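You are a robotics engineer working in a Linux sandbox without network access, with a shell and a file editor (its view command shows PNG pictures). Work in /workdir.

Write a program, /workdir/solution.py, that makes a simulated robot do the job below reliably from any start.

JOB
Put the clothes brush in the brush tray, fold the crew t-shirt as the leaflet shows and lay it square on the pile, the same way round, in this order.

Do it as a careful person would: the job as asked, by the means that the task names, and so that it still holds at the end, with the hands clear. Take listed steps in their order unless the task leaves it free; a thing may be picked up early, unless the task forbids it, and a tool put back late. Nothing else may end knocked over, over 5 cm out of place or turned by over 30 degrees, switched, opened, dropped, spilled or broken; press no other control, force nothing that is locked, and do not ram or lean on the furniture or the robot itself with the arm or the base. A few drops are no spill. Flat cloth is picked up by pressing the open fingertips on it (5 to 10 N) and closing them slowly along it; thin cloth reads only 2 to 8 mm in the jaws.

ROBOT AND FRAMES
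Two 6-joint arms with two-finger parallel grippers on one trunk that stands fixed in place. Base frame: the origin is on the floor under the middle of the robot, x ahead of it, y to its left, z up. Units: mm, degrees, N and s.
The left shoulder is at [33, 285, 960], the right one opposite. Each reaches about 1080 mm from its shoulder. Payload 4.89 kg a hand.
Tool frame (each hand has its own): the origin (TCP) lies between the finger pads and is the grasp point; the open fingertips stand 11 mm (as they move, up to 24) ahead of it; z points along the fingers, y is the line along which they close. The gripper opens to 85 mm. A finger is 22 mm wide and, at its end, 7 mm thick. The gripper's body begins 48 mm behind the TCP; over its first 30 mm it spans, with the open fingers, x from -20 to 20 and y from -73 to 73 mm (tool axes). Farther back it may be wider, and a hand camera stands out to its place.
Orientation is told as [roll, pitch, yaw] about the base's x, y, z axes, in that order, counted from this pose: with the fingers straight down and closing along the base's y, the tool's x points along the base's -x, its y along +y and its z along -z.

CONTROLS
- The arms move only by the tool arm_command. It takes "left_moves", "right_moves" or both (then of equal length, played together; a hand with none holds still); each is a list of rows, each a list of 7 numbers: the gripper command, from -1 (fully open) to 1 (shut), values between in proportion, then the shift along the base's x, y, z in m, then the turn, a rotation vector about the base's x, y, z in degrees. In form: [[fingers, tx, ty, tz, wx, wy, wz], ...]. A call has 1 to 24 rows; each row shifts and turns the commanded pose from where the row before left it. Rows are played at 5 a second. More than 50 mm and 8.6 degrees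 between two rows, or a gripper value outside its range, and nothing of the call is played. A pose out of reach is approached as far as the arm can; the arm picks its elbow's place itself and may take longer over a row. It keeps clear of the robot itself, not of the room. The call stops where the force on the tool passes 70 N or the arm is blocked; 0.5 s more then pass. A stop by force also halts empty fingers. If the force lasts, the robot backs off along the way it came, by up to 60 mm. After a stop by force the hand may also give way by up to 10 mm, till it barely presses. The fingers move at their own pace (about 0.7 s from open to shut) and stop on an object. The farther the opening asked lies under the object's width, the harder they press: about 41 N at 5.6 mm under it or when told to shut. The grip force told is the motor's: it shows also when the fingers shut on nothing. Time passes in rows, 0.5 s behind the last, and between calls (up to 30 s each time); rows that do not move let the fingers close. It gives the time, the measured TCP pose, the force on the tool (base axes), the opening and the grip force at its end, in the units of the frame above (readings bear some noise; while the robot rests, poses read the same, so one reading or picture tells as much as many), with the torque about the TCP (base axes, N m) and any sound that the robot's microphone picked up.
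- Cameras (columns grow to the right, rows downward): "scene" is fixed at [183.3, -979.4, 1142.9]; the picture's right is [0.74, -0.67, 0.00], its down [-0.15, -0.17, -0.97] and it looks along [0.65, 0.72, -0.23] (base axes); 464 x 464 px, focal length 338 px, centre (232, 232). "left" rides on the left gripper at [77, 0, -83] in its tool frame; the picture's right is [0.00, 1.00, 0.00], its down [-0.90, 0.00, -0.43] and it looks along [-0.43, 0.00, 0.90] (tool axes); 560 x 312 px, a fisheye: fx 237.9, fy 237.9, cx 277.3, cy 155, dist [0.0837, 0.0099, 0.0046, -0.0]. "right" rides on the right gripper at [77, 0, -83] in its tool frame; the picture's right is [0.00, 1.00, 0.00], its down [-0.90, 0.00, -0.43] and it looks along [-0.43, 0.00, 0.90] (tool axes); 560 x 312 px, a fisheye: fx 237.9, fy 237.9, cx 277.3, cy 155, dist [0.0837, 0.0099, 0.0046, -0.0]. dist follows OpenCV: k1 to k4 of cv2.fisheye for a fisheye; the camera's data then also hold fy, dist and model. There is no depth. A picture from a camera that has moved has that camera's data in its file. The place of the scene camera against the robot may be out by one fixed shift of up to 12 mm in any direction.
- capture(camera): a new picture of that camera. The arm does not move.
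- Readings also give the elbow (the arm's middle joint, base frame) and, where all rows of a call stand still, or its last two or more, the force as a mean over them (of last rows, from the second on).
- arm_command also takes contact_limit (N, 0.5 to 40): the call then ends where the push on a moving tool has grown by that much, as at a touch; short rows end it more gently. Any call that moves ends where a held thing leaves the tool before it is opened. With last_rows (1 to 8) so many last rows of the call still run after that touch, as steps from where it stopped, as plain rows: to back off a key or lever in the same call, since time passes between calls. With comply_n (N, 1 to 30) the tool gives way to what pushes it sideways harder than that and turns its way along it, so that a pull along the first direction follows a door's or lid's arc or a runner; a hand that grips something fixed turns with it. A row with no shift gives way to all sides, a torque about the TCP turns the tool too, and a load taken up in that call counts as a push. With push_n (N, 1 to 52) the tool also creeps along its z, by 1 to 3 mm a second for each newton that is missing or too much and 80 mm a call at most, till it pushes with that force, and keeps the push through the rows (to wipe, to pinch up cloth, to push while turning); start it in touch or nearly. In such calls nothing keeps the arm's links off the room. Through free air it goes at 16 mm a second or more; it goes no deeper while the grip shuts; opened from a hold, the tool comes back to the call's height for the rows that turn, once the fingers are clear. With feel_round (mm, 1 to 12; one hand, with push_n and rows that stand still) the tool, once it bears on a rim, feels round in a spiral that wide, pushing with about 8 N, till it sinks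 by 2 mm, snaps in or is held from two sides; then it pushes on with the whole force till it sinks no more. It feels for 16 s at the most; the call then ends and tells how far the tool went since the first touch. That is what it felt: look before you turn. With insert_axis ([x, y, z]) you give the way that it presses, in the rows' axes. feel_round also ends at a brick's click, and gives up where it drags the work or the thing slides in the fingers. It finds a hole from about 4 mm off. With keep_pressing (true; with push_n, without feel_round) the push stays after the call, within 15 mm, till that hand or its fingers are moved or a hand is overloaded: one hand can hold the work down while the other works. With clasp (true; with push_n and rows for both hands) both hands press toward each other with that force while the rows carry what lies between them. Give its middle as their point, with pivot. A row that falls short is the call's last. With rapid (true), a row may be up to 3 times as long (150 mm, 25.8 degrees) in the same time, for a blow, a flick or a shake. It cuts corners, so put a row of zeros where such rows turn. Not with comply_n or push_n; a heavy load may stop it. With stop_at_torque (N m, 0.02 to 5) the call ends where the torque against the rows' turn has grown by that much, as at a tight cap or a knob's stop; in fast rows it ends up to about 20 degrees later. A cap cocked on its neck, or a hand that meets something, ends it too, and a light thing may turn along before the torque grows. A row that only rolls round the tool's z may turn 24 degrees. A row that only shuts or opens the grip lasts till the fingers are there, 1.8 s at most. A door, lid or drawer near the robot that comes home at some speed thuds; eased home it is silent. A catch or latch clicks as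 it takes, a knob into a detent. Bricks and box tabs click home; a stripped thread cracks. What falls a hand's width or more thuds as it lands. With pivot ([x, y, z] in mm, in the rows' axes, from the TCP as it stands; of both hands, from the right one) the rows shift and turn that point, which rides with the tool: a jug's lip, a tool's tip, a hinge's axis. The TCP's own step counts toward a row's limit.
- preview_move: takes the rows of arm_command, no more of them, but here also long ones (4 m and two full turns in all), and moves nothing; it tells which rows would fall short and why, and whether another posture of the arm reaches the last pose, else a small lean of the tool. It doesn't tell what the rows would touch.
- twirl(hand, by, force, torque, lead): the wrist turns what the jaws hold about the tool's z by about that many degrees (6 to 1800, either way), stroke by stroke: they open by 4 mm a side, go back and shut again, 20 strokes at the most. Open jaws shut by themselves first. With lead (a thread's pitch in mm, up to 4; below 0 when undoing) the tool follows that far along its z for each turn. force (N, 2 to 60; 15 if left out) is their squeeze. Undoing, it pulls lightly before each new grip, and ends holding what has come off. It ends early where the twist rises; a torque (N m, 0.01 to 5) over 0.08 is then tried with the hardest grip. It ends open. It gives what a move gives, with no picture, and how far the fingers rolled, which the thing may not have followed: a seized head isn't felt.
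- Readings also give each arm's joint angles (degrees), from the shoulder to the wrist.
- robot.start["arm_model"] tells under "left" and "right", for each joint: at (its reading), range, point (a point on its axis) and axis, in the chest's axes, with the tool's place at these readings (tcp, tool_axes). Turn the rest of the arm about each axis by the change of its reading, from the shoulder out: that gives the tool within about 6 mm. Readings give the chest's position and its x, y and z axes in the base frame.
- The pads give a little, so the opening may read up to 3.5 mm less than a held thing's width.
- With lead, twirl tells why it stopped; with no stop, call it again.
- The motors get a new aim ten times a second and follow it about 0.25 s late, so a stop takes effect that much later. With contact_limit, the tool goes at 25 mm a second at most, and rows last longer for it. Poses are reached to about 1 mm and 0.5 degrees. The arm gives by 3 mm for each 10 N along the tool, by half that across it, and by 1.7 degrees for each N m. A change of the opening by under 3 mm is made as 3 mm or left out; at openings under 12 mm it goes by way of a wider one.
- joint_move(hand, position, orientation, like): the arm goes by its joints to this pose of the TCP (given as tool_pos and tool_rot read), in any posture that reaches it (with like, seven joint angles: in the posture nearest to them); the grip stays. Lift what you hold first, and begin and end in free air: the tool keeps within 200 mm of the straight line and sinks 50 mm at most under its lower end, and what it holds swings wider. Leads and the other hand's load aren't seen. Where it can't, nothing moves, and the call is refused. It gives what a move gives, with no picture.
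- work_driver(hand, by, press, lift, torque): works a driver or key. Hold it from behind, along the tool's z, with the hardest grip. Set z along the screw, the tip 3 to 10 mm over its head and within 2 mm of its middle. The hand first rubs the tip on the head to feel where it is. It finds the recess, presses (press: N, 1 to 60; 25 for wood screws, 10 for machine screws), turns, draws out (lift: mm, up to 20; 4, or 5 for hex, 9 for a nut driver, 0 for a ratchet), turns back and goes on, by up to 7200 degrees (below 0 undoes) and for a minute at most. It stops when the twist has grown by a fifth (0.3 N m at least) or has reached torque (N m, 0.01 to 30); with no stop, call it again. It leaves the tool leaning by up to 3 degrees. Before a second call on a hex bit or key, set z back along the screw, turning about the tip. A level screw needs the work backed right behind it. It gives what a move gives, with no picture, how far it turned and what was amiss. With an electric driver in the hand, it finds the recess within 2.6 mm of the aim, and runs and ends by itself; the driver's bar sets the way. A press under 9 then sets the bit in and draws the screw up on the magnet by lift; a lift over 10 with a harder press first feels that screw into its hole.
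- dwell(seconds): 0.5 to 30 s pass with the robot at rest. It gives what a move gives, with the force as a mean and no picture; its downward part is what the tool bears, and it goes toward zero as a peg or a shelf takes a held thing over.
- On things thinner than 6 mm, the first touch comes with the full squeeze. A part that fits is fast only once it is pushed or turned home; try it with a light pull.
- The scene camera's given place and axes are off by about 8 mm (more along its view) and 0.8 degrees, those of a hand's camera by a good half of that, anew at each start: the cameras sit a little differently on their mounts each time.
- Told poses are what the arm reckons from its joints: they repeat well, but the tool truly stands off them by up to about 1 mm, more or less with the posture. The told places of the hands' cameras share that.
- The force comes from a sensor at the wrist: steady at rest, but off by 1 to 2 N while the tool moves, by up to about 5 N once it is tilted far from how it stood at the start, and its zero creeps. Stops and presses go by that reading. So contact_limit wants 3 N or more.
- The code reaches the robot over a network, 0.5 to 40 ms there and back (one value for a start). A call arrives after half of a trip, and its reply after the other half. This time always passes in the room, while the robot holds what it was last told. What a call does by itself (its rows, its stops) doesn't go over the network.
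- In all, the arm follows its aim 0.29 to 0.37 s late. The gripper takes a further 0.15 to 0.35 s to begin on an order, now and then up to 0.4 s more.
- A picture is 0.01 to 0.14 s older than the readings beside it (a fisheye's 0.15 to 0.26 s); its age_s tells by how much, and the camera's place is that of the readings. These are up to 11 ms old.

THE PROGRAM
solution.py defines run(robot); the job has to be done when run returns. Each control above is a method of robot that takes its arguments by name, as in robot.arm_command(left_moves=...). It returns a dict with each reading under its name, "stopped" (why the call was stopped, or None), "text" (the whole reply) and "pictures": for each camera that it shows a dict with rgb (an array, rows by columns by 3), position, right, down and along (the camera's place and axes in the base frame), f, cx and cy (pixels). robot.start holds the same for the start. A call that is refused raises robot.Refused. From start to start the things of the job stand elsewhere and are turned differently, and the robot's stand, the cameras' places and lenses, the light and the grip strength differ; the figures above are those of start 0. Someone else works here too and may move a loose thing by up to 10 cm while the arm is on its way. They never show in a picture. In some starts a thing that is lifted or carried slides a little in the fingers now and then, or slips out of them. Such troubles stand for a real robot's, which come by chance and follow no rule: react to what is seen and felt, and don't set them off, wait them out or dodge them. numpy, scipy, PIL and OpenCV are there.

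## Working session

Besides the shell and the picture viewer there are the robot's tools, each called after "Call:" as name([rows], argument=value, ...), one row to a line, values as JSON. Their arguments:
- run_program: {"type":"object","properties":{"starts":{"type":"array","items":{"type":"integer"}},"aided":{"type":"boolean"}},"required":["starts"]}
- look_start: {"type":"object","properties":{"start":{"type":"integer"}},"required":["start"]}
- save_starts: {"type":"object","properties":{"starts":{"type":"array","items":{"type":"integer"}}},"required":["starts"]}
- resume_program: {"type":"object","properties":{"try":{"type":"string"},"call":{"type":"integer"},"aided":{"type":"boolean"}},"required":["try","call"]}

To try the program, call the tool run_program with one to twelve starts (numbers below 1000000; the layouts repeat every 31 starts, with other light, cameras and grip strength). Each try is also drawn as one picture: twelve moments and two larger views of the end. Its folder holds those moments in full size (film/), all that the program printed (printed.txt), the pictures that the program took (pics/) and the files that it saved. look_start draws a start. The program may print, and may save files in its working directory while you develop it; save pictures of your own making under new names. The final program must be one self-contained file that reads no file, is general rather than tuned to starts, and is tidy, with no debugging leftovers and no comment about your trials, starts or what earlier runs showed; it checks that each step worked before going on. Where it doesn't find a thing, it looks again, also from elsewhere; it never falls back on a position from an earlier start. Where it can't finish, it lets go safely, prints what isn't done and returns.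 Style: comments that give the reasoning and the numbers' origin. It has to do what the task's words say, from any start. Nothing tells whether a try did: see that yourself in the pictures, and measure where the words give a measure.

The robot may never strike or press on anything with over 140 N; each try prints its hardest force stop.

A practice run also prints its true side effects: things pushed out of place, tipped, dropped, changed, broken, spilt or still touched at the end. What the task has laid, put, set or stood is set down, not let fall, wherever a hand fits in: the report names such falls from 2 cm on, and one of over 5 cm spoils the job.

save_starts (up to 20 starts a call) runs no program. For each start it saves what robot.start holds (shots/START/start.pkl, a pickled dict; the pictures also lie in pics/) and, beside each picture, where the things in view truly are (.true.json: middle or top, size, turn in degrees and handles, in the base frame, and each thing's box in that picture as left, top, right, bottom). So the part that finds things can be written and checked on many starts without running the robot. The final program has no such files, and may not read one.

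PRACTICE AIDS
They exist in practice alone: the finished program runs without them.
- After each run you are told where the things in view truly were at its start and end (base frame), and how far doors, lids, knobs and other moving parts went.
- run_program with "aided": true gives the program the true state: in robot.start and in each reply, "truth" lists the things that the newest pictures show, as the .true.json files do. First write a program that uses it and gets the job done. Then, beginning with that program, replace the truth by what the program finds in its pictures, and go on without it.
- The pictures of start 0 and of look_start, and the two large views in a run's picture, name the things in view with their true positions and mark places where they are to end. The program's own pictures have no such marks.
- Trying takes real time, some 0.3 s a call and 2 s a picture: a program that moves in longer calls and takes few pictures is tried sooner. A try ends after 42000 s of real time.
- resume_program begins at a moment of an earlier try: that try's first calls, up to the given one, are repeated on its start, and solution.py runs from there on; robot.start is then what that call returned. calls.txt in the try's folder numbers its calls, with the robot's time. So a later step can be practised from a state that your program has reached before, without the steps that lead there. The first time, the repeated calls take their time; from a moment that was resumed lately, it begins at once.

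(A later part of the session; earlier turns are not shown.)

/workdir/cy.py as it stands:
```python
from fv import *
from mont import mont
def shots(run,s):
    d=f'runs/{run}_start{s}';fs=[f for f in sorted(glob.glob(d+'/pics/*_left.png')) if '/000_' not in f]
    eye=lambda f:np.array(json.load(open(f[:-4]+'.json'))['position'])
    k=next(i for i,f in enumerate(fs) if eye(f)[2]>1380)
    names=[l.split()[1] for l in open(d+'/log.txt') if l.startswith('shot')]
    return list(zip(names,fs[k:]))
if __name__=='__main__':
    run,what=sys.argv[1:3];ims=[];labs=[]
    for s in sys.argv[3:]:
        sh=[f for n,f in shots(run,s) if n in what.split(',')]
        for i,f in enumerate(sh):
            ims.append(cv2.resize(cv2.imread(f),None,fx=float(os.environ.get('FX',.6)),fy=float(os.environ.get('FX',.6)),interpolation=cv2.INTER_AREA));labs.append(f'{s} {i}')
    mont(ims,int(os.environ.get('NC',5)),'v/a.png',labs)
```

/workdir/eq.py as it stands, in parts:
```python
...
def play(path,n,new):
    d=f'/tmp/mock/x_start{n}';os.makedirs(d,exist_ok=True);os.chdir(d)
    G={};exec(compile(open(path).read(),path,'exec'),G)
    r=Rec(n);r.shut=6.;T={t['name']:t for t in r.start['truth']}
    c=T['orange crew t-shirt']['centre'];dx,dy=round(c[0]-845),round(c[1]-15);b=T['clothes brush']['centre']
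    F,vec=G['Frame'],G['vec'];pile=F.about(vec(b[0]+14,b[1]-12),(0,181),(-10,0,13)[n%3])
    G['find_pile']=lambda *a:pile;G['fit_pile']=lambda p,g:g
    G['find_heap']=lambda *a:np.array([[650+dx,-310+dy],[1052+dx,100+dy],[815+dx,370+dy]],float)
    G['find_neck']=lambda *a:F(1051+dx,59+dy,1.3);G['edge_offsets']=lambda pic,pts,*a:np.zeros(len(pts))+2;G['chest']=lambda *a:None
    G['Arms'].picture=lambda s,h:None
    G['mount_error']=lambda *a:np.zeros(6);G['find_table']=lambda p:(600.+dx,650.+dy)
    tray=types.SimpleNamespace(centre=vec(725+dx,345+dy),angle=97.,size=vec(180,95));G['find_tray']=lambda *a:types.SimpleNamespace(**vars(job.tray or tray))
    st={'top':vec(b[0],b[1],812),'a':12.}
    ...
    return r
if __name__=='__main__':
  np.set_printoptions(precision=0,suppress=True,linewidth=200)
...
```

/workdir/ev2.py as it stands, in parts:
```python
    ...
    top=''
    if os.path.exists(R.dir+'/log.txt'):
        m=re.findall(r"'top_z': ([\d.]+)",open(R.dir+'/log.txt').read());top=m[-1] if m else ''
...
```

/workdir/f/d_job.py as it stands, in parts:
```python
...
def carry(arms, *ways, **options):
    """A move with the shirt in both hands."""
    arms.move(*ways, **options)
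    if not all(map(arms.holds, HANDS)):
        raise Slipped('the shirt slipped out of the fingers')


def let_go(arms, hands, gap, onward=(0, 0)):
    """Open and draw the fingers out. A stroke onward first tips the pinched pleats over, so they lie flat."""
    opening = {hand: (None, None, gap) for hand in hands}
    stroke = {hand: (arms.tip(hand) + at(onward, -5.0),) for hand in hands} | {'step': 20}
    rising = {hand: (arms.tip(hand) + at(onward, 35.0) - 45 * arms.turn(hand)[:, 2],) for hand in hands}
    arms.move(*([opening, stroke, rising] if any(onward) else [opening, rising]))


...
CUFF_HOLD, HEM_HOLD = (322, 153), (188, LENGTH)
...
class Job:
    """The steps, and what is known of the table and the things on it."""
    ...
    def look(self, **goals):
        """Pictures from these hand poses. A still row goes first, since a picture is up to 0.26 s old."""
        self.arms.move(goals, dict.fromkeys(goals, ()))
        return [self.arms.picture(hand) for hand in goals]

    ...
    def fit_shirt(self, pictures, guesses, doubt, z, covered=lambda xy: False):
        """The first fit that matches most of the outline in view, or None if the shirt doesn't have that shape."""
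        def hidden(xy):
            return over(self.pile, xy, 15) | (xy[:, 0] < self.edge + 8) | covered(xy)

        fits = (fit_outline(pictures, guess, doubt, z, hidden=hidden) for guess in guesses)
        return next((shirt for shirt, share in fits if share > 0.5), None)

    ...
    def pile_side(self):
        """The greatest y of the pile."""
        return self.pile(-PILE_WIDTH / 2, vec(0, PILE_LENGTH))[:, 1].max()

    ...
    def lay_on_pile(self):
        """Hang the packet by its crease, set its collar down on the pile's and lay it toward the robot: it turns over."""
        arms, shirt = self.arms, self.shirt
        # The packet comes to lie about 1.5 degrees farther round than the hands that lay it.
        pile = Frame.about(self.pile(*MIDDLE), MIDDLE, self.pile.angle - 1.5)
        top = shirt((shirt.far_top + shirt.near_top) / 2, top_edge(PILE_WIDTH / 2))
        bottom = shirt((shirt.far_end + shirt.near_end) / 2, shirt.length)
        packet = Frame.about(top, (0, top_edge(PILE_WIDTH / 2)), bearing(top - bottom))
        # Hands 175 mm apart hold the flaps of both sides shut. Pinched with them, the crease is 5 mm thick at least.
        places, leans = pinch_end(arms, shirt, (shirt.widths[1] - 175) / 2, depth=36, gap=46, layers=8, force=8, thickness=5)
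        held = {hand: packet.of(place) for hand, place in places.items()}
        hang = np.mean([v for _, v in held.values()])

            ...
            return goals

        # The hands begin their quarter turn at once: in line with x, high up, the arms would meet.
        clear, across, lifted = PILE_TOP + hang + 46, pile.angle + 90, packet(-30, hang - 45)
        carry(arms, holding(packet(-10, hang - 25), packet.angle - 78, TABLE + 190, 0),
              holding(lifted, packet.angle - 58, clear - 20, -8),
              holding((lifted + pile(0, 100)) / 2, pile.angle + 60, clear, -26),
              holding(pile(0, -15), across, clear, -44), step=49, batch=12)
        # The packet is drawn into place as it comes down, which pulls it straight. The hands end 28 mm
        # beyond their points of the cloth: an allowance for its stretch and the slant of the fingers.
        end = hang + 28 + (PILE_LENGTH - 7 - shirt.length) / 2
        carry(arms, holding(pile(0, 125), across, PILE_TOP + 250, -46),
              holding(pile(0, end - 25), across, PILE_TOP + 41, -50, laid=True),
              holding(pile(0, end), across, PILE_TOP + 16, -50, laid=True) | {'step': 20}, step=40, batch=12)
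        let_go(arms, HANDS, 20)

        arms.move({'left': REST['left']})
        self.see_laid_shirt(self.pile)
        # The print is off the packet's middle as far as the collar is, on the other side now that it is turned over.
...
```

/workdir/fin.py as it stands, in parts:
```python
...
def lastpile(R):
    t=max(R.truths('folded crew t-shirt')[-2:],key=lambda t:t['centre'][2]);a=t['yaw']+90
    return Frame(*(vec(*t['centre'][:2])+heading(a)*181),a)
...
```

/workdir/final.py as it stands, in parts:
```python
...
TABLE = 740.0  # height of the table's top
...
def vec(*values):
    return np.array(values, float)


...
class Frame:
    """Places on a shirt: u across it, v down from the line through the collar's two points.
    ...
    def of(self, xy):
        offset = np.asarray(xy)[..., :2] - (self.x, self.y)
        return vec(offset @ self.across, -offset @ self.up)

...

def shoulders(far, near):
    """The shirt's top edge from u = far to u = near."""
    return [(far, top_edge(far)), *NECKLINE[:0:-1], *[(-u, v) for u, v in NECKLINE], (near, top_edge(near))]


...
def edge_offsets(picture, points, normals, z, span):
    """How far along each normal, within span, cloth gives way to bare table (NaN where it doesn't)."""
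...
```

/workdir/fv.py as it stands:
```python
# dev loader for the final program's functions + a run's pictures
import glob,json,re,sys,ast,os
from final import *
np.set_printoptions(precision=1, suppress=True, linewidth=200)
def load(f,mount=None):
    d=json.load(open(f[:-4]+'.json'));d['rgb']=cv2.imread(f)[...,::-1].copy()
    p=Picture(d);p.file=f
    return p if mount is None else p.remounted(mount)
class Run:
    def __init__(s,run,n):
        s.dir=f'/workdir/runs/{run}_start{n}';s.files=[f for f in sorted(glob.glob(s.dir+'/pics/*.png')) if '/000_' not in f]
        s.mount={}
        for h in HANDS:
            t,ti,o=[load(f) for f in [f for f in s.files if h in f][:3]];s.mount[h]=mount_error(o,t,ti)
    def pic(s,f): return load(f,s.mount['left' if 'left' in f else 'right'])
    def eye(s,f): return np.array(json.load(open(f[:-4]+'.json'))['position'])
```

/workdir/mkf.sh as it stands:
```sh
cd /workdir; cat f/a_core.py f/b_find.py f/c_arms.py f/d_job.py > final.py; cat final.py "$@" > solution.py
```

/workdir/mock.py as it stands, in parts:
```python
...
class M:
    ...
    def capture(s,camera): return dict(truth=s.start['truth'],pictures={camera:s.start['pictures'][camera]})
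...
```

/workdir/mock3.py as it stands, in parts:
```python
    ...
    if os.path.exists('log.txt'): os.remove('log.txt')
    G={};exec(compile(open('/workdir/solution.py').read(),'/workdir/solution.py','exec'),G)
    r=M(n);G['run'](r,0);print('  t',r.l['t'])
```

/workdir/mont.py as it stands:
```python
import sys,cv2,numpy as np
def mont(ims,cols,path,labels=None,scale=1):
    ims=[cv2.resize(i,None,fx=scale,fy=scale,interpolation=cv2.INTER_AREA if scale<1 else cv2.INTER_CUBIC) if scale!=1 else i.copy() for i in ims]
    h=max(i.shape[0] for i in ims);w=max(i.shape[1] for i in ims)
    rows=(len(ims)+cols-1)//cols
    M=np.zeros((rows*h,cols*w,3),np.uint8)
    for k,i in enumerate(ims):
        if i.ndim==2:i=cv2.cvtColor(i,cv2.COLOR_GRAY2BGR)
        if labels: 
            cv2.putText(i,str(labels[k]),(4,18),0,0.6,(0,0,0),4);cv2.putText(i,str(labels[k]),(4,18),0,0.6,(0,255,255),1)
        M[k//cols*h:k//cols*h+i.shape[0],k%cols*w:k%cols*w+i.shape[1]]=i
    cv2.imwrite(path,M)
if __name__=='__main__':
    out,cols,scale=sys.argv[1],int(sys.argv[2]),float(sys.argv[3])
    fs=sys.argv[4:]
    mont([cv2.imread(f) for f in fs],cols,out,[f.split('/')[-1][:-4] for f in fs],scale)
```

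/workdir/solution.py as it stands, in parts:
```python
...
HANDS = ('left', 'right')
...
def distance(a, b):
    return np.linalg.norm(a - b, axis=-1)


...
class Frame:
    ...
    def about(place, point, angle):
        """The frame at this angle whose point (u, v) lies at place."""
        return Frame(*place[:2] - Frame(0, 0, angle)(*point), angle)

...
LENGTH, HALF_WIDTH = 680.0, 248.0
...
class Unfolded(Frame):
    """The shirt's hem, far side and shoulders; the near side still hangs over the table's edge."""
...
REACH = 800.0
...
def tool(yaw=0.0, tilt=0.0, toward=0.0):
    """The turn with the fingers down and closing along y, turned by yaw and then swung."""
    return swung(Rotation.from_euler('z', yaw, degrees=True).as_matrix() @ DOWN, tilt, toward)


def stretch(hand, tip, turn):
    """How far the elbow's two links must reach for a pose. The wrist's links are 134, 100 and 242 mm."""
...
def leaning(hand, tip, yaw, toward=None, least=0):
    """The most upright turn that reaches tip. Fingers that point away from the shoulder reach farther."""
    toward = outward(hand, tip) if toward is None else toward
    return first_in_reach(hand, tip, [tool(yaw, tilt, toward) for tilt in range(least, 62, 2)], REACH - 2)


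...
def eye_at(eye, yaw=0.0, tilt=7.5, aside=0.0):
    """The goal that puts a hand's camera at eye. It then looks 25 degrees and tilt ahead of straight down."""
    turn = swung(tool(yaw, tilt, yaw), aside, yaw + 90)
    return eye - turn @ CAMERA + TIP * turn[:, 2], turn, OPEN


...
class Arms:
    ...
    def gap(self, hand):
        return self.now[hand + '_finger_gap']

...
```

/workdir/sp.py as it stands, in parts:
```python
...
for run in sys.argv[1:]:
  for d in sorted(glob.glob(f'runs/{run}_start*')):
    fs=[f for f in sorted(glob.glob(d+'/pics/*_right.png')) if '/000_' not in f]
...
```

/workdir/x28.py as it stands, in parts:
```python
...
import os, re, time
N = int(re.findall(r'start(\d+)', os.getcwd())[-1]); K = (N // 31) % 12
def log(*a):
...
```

View /workdir/v/a.png

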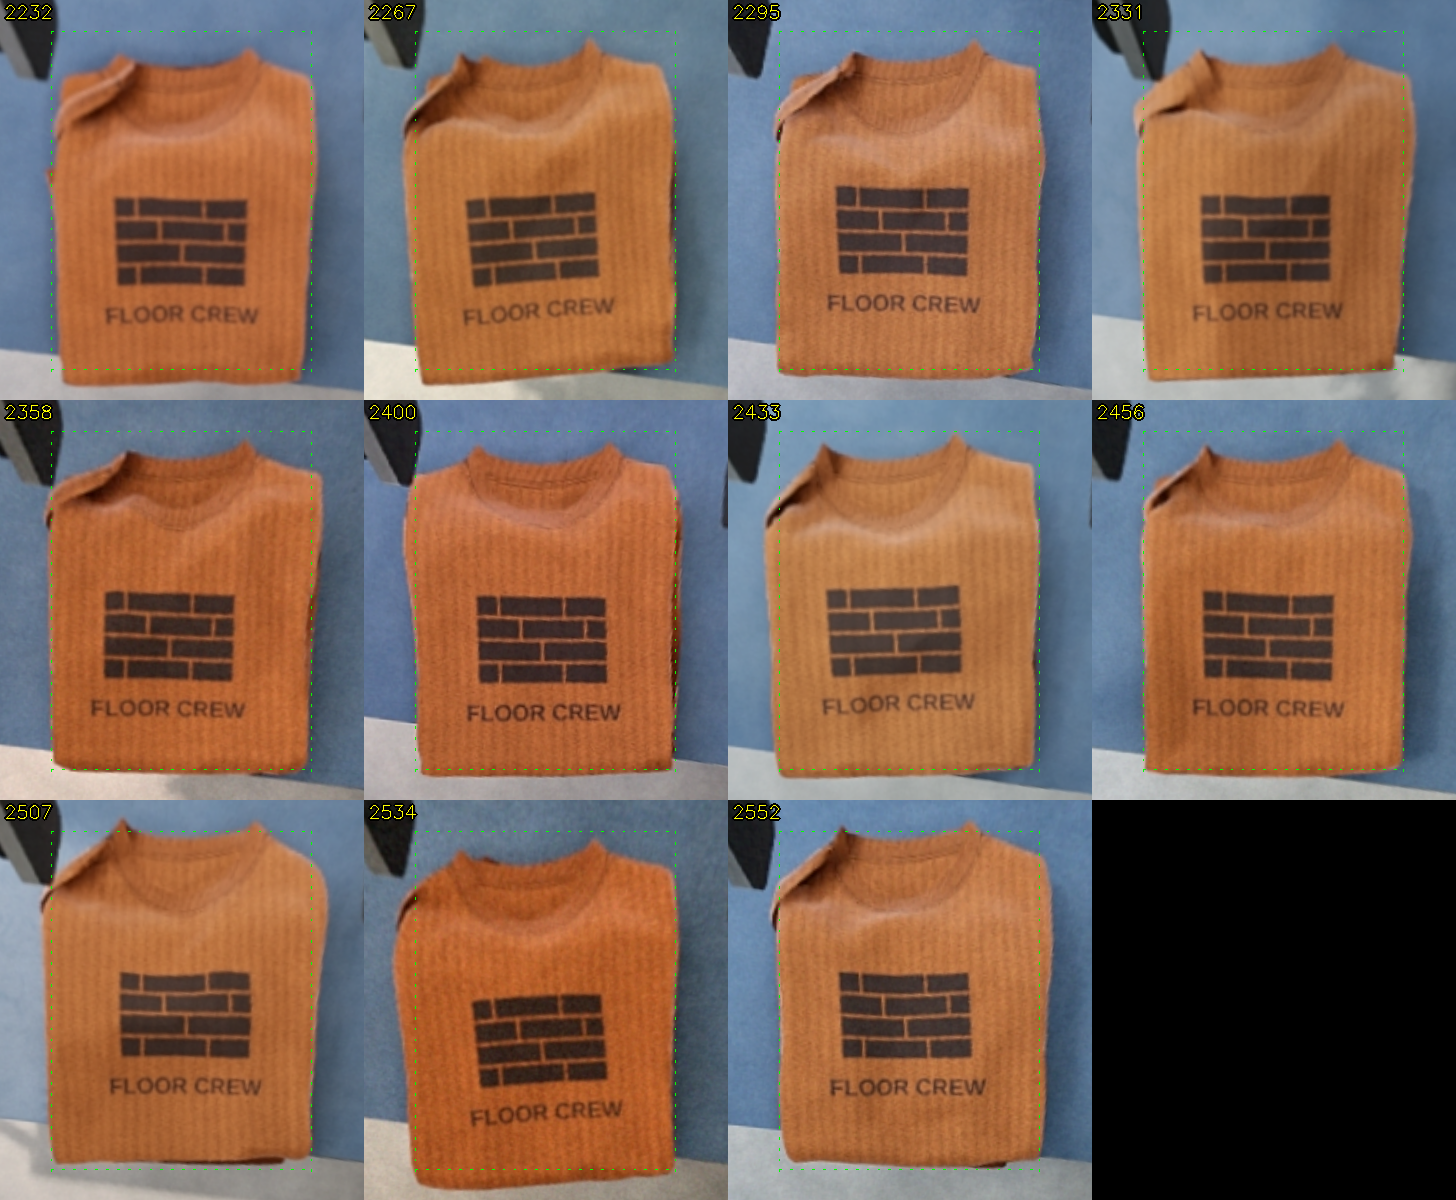

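```bash
cd /workdir; cat > tru.py <<'EOF'
from fv import *
for run in sys.argv[1:]:
  for d in sorted(glob.glob(f'runs/{run}_start*')):
    T=[ast.literal_eval(l[l.index('{'):]) for l in open(d+'/log.txt') if l.strip().startswith('truth {')]
    idx=[i for i,t in enumerate(T) if t['name']=='folded crew t-shirt' and t['centre'][2]>760]
    if not idx: continue
    for i in idx[-1:]:
        p=T[i];s=min(((abs(j-i),t) for j,t in enumerate(T) if t['name']=='orange crew t-shirt'),key=lambda x:x[0])[1]
        fr=Frame(*p['centre'][:2],p['yaw']+90);c=fr.of(np.array(s['corners'])).T;n=fr.of(np.array(s['neck']))
        c=c[np.lexsort((c[:,0],c[:,1]>0))]
        print(d[5:],'neck',n.round(),'shoulders',c[0].round(),c[1].round(),'crease',c[2].round(),c[3].round(),'top',s['top_z']-779)
EOF
python tru.py 026 028
```

```text
026_start1209 neck [ -15. -156.] shoulders [-150. -138.] [ 120. -145.] crease [-140.  192.] [142. 180.] top 35.0
026_start1272 neck [ -30. -151.] shoulders [-160. -126.] [ 125. -140.] crease [-127.  206.] [132. 180.] top 37.0
026_start1312 neck [   5. -161.] shoulders [-154. -137.] [ 128. -152.] crease [-131.  194.] [138. 181.] top 38.0
026_start1348 neck [ -27. -160.] shoulders [-156. -134.] [ 193. -121.] crease [-130.  193.] [121. 166.] top 34.0
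026_start1366 neck [ -17. -153.] shoulders [-163. -125.] [ 127. -143.] crease [-120.  203.] [127. 188.] top 37.0
026_start1418 neck [ -15. -153.] shoulders [-157. -123.] [ 120. -151.] crease [-125.  207.] [141. 176.] top 37.0
026_start1444 neck [ -33. -151.] shoulders [-154. -133.] [ 126. -143.] crease [-123.  203.] [135. 172.] top 35.0
026_start1479 neck [  -7. -156.] shoulders [-153. -131.] [ 127. -149.] crease [-131.  202.] [132. 180.] top 33.0
026_start1500 neck [ -10. -157.] shoulders [-156. -131.] [ 127. -153.] crease [-126.  199.] [135. 184.] top 37.0
026_start1543 neck [  -5. -154.] shoulders [-152. -136.] [ 131. -144.] crease [-132.  201.] [146. 178.] top 40.0
026_start1558 neck [  -3. -157.] shoulders [-147. -133.] [ 133. -146.] crease [-131.  196.] [141. 178.] top 34.0
028_start2232 neck [  -3. -148.] shoulders [-129. -100.] [ 141. -137.] crease [-129.  200.] [130. 196.] top 43.0
028_start2267 neck [ -23. -153.] shoulders [-146. -102.] [ 122. -153.] crease [-134.  208.] [141. 172.] top 40.0
028_start2295 neck [  -4. -160.] shoulders [-132. -112.] [ 139. -147.] crease [-141.  190.] [135. 184.] top 46.0
028_start2331 neck [  -9. -155.] shoulders [-154. -102.] [ 148. -141.] crease [-134.  201.] [130. 187.] top 37.0
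028_start2358 neck [  -5. -162.] shoulders [-138. -114.] [ 153. -138.] crease [-134.  175.] [127. 187.] top 40.0
028_start2400 neck [  -6. -156.] shoulders [-150. -137.] [ 129. -149.] crease [-132.  190.] [138. 183.] top 38.0
028_start2433 neck [ -23. -163.] shoulders [-138. -119.] [ 135. -155.] crease [-134.  195.] [134. 178.] top 43.0
028_start2456 neck [  -1. -160.] shoulders [-138. -113.] [ 146. -146.] crease [-137.  186.] [138. 179.] top 48.0
028_start2507 neck [   8. -185.] shoulders [-142. -131.] [ 150. -163.] crease [-137.  180.] [135. 176.] top 39.0
028_start2534 neck [ -20. -156.] shoulders [-146. -120.] [ 138. -148.] crease [-140.  202.] [135. 188.] top 37.0
028_start2552 neck [  -9. -183.] shoulders [-147. -125.] [ 150. -162.] crease [-130.  179.] [139. 179.] top 40.0
```

```bash
cd /workdir; cat > tk.py <<'EOF'
from cy import *
run=sys.argv[1]
for s in sys.argv[2:]:
    R=Run(run,s);tips=[np.array(l[l.index('[')+1:l.index(']')].split(),float) for l in open(R.dir+'/log.txt') if l.startswith('shot')]
    out=[]
    for (n,f),tip in zip(shots(run,s),tips):
        if n in('halfway','drawn'):
            P=R.pic(f);back=vec(110,150,190,230) if n=='halfway' else vec(60,90,120,150)
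            pts=tip[:2]+np.stack([-back,0*back+50],1)
            out.append((edge_offsets(P,pts,np.tile([0.,1],(4,1)),TABLE+5,90)+50).round())
    print(s,*out)
EOF
python tk.py 028 2232 2267 2295 2331 2358 2400 2433 2456 2507 2534 2552 2582
```

```text
2232 [ 62.  78.  89. 101.] [45. 56. 61. 66.] [40. 50. 56. 64.] [38. 47. 53. 62.] [nan nan nan nan]
2267 [49. nan nan nan] [39. 44. 51. 54.] [41. 47. 55. 59.] [42. 51. 57. 64.] [nan nan nan nan]
2295 [57. 73. 84. 96.] [29. 33. 39. 42.] [31. 37. 42. 46.] [36. 41. 47. 50.] [nan nan nan nan]
2331 [61. 76. 86. 98.] [34. 41. 46. 52.] [34. 41. 47. 52.] [56. 65. 71. 78.] [nan nan nan nan]
2358 [ 62.  77.  89. 102.] [41. 47. 54. 57.] [44. 50. 59. 63.] [44. 52. 59. 67.] [nan nan nan nan]
2400 [52. 64. 68. 77.] [52. 65. 71. nan] [50. 63. 73. nan] [56. 71. 82. 95.] [78. nan nan nan]
2433 [59. 74. 85. 97.] [33. 36. 42. 45.] [34. 40. 46. 50.] [43. 53. 59. 66.] [nan nan nan nan]
2456 [ 61.  77.  88. 100.] [33. 37. 43. 46.] [35. 41. 46. 51.] [52. 60. 70. 74.] [nan nan nan nan]
2507 [ 59.  75.  87. 101.] [35. 42. 47. 53.] [39. 43. 51. 56.] [40. 45. 53. 56.] [nan nan nan nan]
2534 [ 60.  77.  88. 101.] [33. 42. 50. 56.] [39. 48. 55. 62.] [55. 64. 75. 82.] [nan nan nan nan]
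2552 [60. 75. 86. 99.] [26. 31. 36. 38.] [26. 33. 39. 43.] [27. 35. 42. 45.] [nan 28. 36. nan]
2582 [ 63.  80.  90. 103.] [29. 34. 39. 46.] [31. 35. 41. 46.]
```

```bash
cd /workdir; sed -i 's/end = hang + 28 + /end = hang + 22 + /; s/The hands end 28 mm/The hands end 22 mm/; s/self.pile.angle - 1.5)/self.pile.angle - 2)/; s/about 1.5 degrees farther/about 2 degrees farther/' f/d_job.py; cat > x29.py <<'EOF'


# ---- dev: experiment 029
import os, re, time
N = int(re.findall(r'start(\d+)', os.getcwd())[-1]); K = (N // 31) % 12
def log(*a):
    with open('log.txt', 'a') as f: print(*a, file=f)
def shot(job, what, scene=False):
    p = job.arms.picture('left')
    if scene: job.arms.robot.capture(camera='scene')
    log('shot', what, job.arms.now['t'], job.arms.tip('left').round(), [job.arms.gap(h) for h in HANDS])
    return p

def spread(self):
    arms, edge = self.arms, self.edge
    span, ahead = HEM_HOLD[1] - CUFF_HOLD[1] - 15, CUFF_HOLD[0] - HEM_HOLD[0]
    hem_y = max(self.pile_side() + 65, min(self.left_end - 825, -150))
    def way(cuff, hem, aside=0, yaw=90):
        return {'left': (vec(edge + cuff[0], hem_y + aside + span, TABLE + cuff[1]), tool(yaw)),
                'right': (vec(edge + hem[0], hem_y + aside, TABLE + hem[1]), tool(-30))}
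    carry(arms, {'left': (arms.tip('left') + (-60, 40, 155),), 'right': (arms.tip('right') + (-80, -60, 175),)},
          {'left': (vec(edge, hem_y + span - 45, TABLE + 574), tool(60)), 'right': (vec(edge, hem_y + 20, TABLE + 440), tool(-15))})
    yaws = {'left': 90, 'right': -30}
    x = edge + 520
    while stretch('left', vec(x, hem_y + span, TABLE + 20), tool(90, 34, 6)) > REACH:
        x -= 5
    def flat(x, height):
        tips = {'left': vec(x, hem_y + span, TABLE + height), 'right': vec(x - ahead, hem_y, TABLE + height)}
        return {hand: (tips[hand], leaning(hand, tips[hand], yaws[hand])) for hand in HANDS}
    names = ['level', 'iso', 'steep', 'rub', 'twist']
    path, turn = names[K % 3], K
    for i in range(6):
        yaw = 40 if path == 'forced' else 90
        if i:
            carry(arms, way((30, 574), (30, 440), 0, yaw))
        carry(arms, way((-150, 574), (-150, 440), 0, yaw), step=30)
        if path == 'forced':
            carry(arms, way((-50, 171), (-90, 37), 0, yaw), way((12, 136), (-55, 38), 0, yaw), way((174, 42), (40, 42)))
        else:
            hem = {'level': 37, 'iso': -85, 'steep': 147, 'rub': 37, 'twist': 37}[path]
            if path == 'rub':
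                carry(arms, way((-120, 100), (-120, 37), 250), step=40)
                shot(self, 'lowered')
                carry(arms, way((20, 80), (-35, 37), 190), way((35, 50), (-35, 37), 0), step=30)
            else:
                if path == 'twist':
                    carry(arms, way((-140, 200), (-140, 150), 90, 175))
                    shot(self, 'twisted')
                carry(arms, way((-130, 45), (-130, hem), 130), step=40)
                shot(self, 'lowered', True)
                carry(arms, way((10, 42), (-75 if path == 'iso' else -40, hem), 20), step=32)
            shot(self, 'touch')
            carry(arms, *([way((70, 42), (-65, -25)), way((100, 42), (-45, 37))] if path == 'iso' else [way((119, 42), (-15, 40))]),
                  way((174, 42), (40, 42)), step=30)
        carry(arms, flat(edge + 330, 31), step=36)
        picture, back = shot(self, 'halfway', True), vec(110, 150, 190, 230)
        offsets = edge_offsets(picture, arms.tip('left')[:2] + np.stack([-back, 0 * back + 50], 1), np.tile([0., 1], (4, 1)), TABLE + 5, 90) + 50
        good = np.nan_to_num(offsets[3], nan=offsets[2] + 10) > 89
        log('cycle', i, path, offsets.round(), 'good' if good else 'BAD')
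        if good and i >= 3 or i == 4:
            break
        if good:
            path = 'forced'
        else:
            path, turn = names[turn % 5], turn + 2
    carry(arms, flat(x, 20), step=36)
    let_go(arms, ['right'], 45, (45, 0))
    cuff = vec(x, hem_y + span)
    guess = Unfolded(*Frame.about(cuff, CUFF_HOLD, 90).pose, HALF_WIDTH - 8, HALF_WIDTH - 3, LENGTH)
    self.shirt = self.fit_shirt(self.look(right=eye_at(vec(620, hem_y + 230, TABLE + 510), tilt=10)), [guess],
                                (30, 30, 5, 15, 15, 8), TABLE + 4, lambda xy: distance(xy, cuff) < 230)
    log('spread', self.shirt)
    raise SystemExit
Job.spread = spread
_run = run
def run(robot):
    with suppress(SystemExit):
        _run(robot)
EOF
sh mkf.sh x29.py; python - <<'EOF' 2>&1 | tail -30
import sys;sys.argv=sys.argv[:1]
src=open('/workdir/eq.py').read().split("if __name__")[0]
exec(src)
for n in (2604,2639,2667,2703,2730,2772):
    try:
        r=play('/workdir/solution.py',n,1);print(n,r.l['t'])
    except BaseException as e: print(n,repr(e),[l.split()[2] for l in open('log.txt') if l.startswith('cycle')][-5:])
L=[0,4,1,6,2,13,15,7,27,23,10,9]
print([31*(84+k)+l for k,l in enumerate(L)])
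EOF
```

```text
!!ROLL left [ 458.  411. 1031.] 161
!!ROLL left [459. 419. 997.] 167
!!ROLL left [460. 427. 963.] 174
!!ROLL left [461. 431. 949.] 166
2604 SystemExit() ['level', 'level', 'steep', 'twist', 'iso']
2639 SystemExit() ['iso', 'iso', 'rub', 'level', 'steep']
!!ROLL left [459. 444. 997.] 164
!!ROLL left [460. 452. 963.] 170
!!ROLL left [461. 456. 949.] 162
2667 SystemExit() ['steep', 'steep', 'twist', 'iso', 'rub']
!!ROLL left [509. 457. 997.] 163
!!ROLL left [510. 465. 963.] 169
!!ROLL left [511. 469. 949.] 161
2703 SystemExit() ['level', 'rub', 'level', 'steep', 'twist']
!!ROLL left [460. 519. 963.] 161
2730 SystemExit() ['iso', 'twist', 'iso', 'rub', 'level']
!!ROLL left [509. 472. 997.] 161
!!ROLL left [510. 480. 963.] 167
!!ROLL left [511. 484. 949.] 159
2772 SystemExit() ['steep', 'level', 'steep', 'twist', 'iso']
[2604, 2639, 2667, 2703, 2730, 2772, 2805, 2828, 2879, 2906, 2924, 2954]
```

```bash
cd /workdir && cat x29.py && cat mkf.sh && wc -l f/*.py
```

```text
# ---- dev: experiment 029
import os, re, time
N = int(re.findall(r'start(\d+)', os.getcwd())[-1]); K = (N // 31) % 12
def log(*a):
    with open('log.txt', 'a') as f: print(*a, file=f)
def shot(job, what, scene=False):
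    p = job.arms.picture('left')
    if scene: job.arms.robot.capture(camera='scene')
    log('shot', what, job.arms.now['t'], job.arms.tip('left').round(), [job.arms.gap(h) for h in HANDS])
    return p

def spread(self):
    arms, edge = self.arms, self.edge
    span, ahead = HEM_HOLD[1] - CUFF_HOLD[1] - 15, CUFF_HOLD[0] - HEM_HOLD[0]
    hem_y = max(self.pile_side() + 65, min(self.left_end - 825, -150))
    def way(cuff, hem, aside=0, yaw=90):
        return {'left': (vec(edge + cuff[0], hem_y + aside + span, TABLE + cuff[1]), tool(yaw)),
                'right': (vec(edge + hem[0], hem_y + aside, TABLE + hem[1]), tool(-30))}
    carry(arms, {'left': (arms.tip('left') + (-60, 40, 155),), 'right': (arms.tip('right') + (-80, -60, 175),)},
          {'left': (vec(edge, hem_y + span - 45, TABLE + 574), tool(60)), 'right': (vec(edge, hem_y + 20, TABLE + 440), tool(-15))})
    yaws = {'left': 90, 'right': -30}
    x = edge + 520
    while stretch('left', vec(x, hem_y + span, TABLE + 20), tool(90, 34, 6)) > REACH:
        x -= 5
    def flat(x, height):
        tips = {'left': vec(x, hem_y + span, TABLE + height), 'right': vec(x - ahead, hem_y, TABLE + height)}
        return {hand: (tips[hand], leaning(hand, tips[hand], yaws[hand])) for hand in HANDS}
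    names = ['level', 'iso', 'steep', 'rub', 'twist']
    path, turn = names[K % 3], K
    for i in range(6):
        yaw = 40 if path == 'forced' else 90
        if i:
            carry(arms, way((30, 574), (30, 440), 0, yaw))
        carry(arms, way((-150, 574), (-150, 440), 0, yaw), step=30)
        if path == 'forced':
            carry(arms, way((-50, 171), (-90, 37), 0, yaw), way((12, 136), (-55, 38), 0, yaw), way((174, 42), (40, 42)))
        else:
            hem = {'level': 37, 'iso': -85, 'steep': 147, 'rub': 37, 'twist': 37}[path]
            if path == 'rub':
                carry(arms, way((-120, 100), (-120, 37), 250), step=40)
                shot(self, 'lowered')
                carry(arms, way((20, 80), (-35, 37), 190), way((35, 50), (-35, 37), 0), step=30)
            else:
                if path == 'twist':
                    carry(arms, way((-140, 200), (-140, 150), 90, 175))
                    shot(self, 'twisted')
                carry(arms, way((-130, 45), (-130, hem), 130), step=40)
                shot(self, 'lowered', True)
                carry(arms, way((10, 42), (-75 if path == 'iso' else -40, hem), 20), step=32)
            shot(self, 'touch')
            carry(arms, *([way((70, 42), (-65, -25)), way((100, 42), (-45, 37))] if path == 'iso' else [way((119, 42), (-15, 40))]),
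                  way((174, 42), (40, 42)), step=30)
        carry(arms, flat(edge + 330, 31), step=36)
        picture, back = shot(self, 'halfway', True), vec(110, 150, 190, 230)
        offsets = edge_offsets(picture, arms.tip('left')[:2] + np.stack([-back, 0 * back + 50], 1), np.tile([0., 1], (4, 1)), TABLE + 5, 90) + 50
        good = np.nan_to_num(offsets[3], nan=offsets[2] + 10) > 89
        log('cycle', i, path, offsets.round(), 'good' if good else 'BAD')
        if good and i >= 3 or i == 4:
            break
        if good:
            path = 'forced'
        else:
            path, turn = names[turn % 5], turn + 2
    carry(arms, flat(x, 20), step=36)
    let_go(arms, ['right'], 45, (45, 0))
    cuff = vec(x, hem_y + span)
    guess = Unfolded(*Frame.about(cuff, CUFF_HOLD, 90).pose, HALF_WIDTH - 8, HALF_WIDTH - 3, LENGTH)
    self.shirt = self.fit_shirt(self.look(right=eye_at(vec(620, hem_y + 230, TABLE + 510), tilt=10)), [guess],
                                (30, 30, 5, 15, 15, 8), TABLE + 4, lambda xy: distance(xy, cuff) < 230)
    log('spread', self.shirt)
    raise SystemExit
Job.spread = spread
_run = run
def run(robot):
    with suppress(SystemExit):
        _run(robot)
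cd /workdir; cat f/a_core.py f/b_find.py f/c_arms.py f/d_job.py > final.py; cat final.py "$@" > solution.py
  320 f/a_core.py
  233 f/b_find.py
  202 f/c_arms.py
  696 f/d_job.py
 1451 total
```

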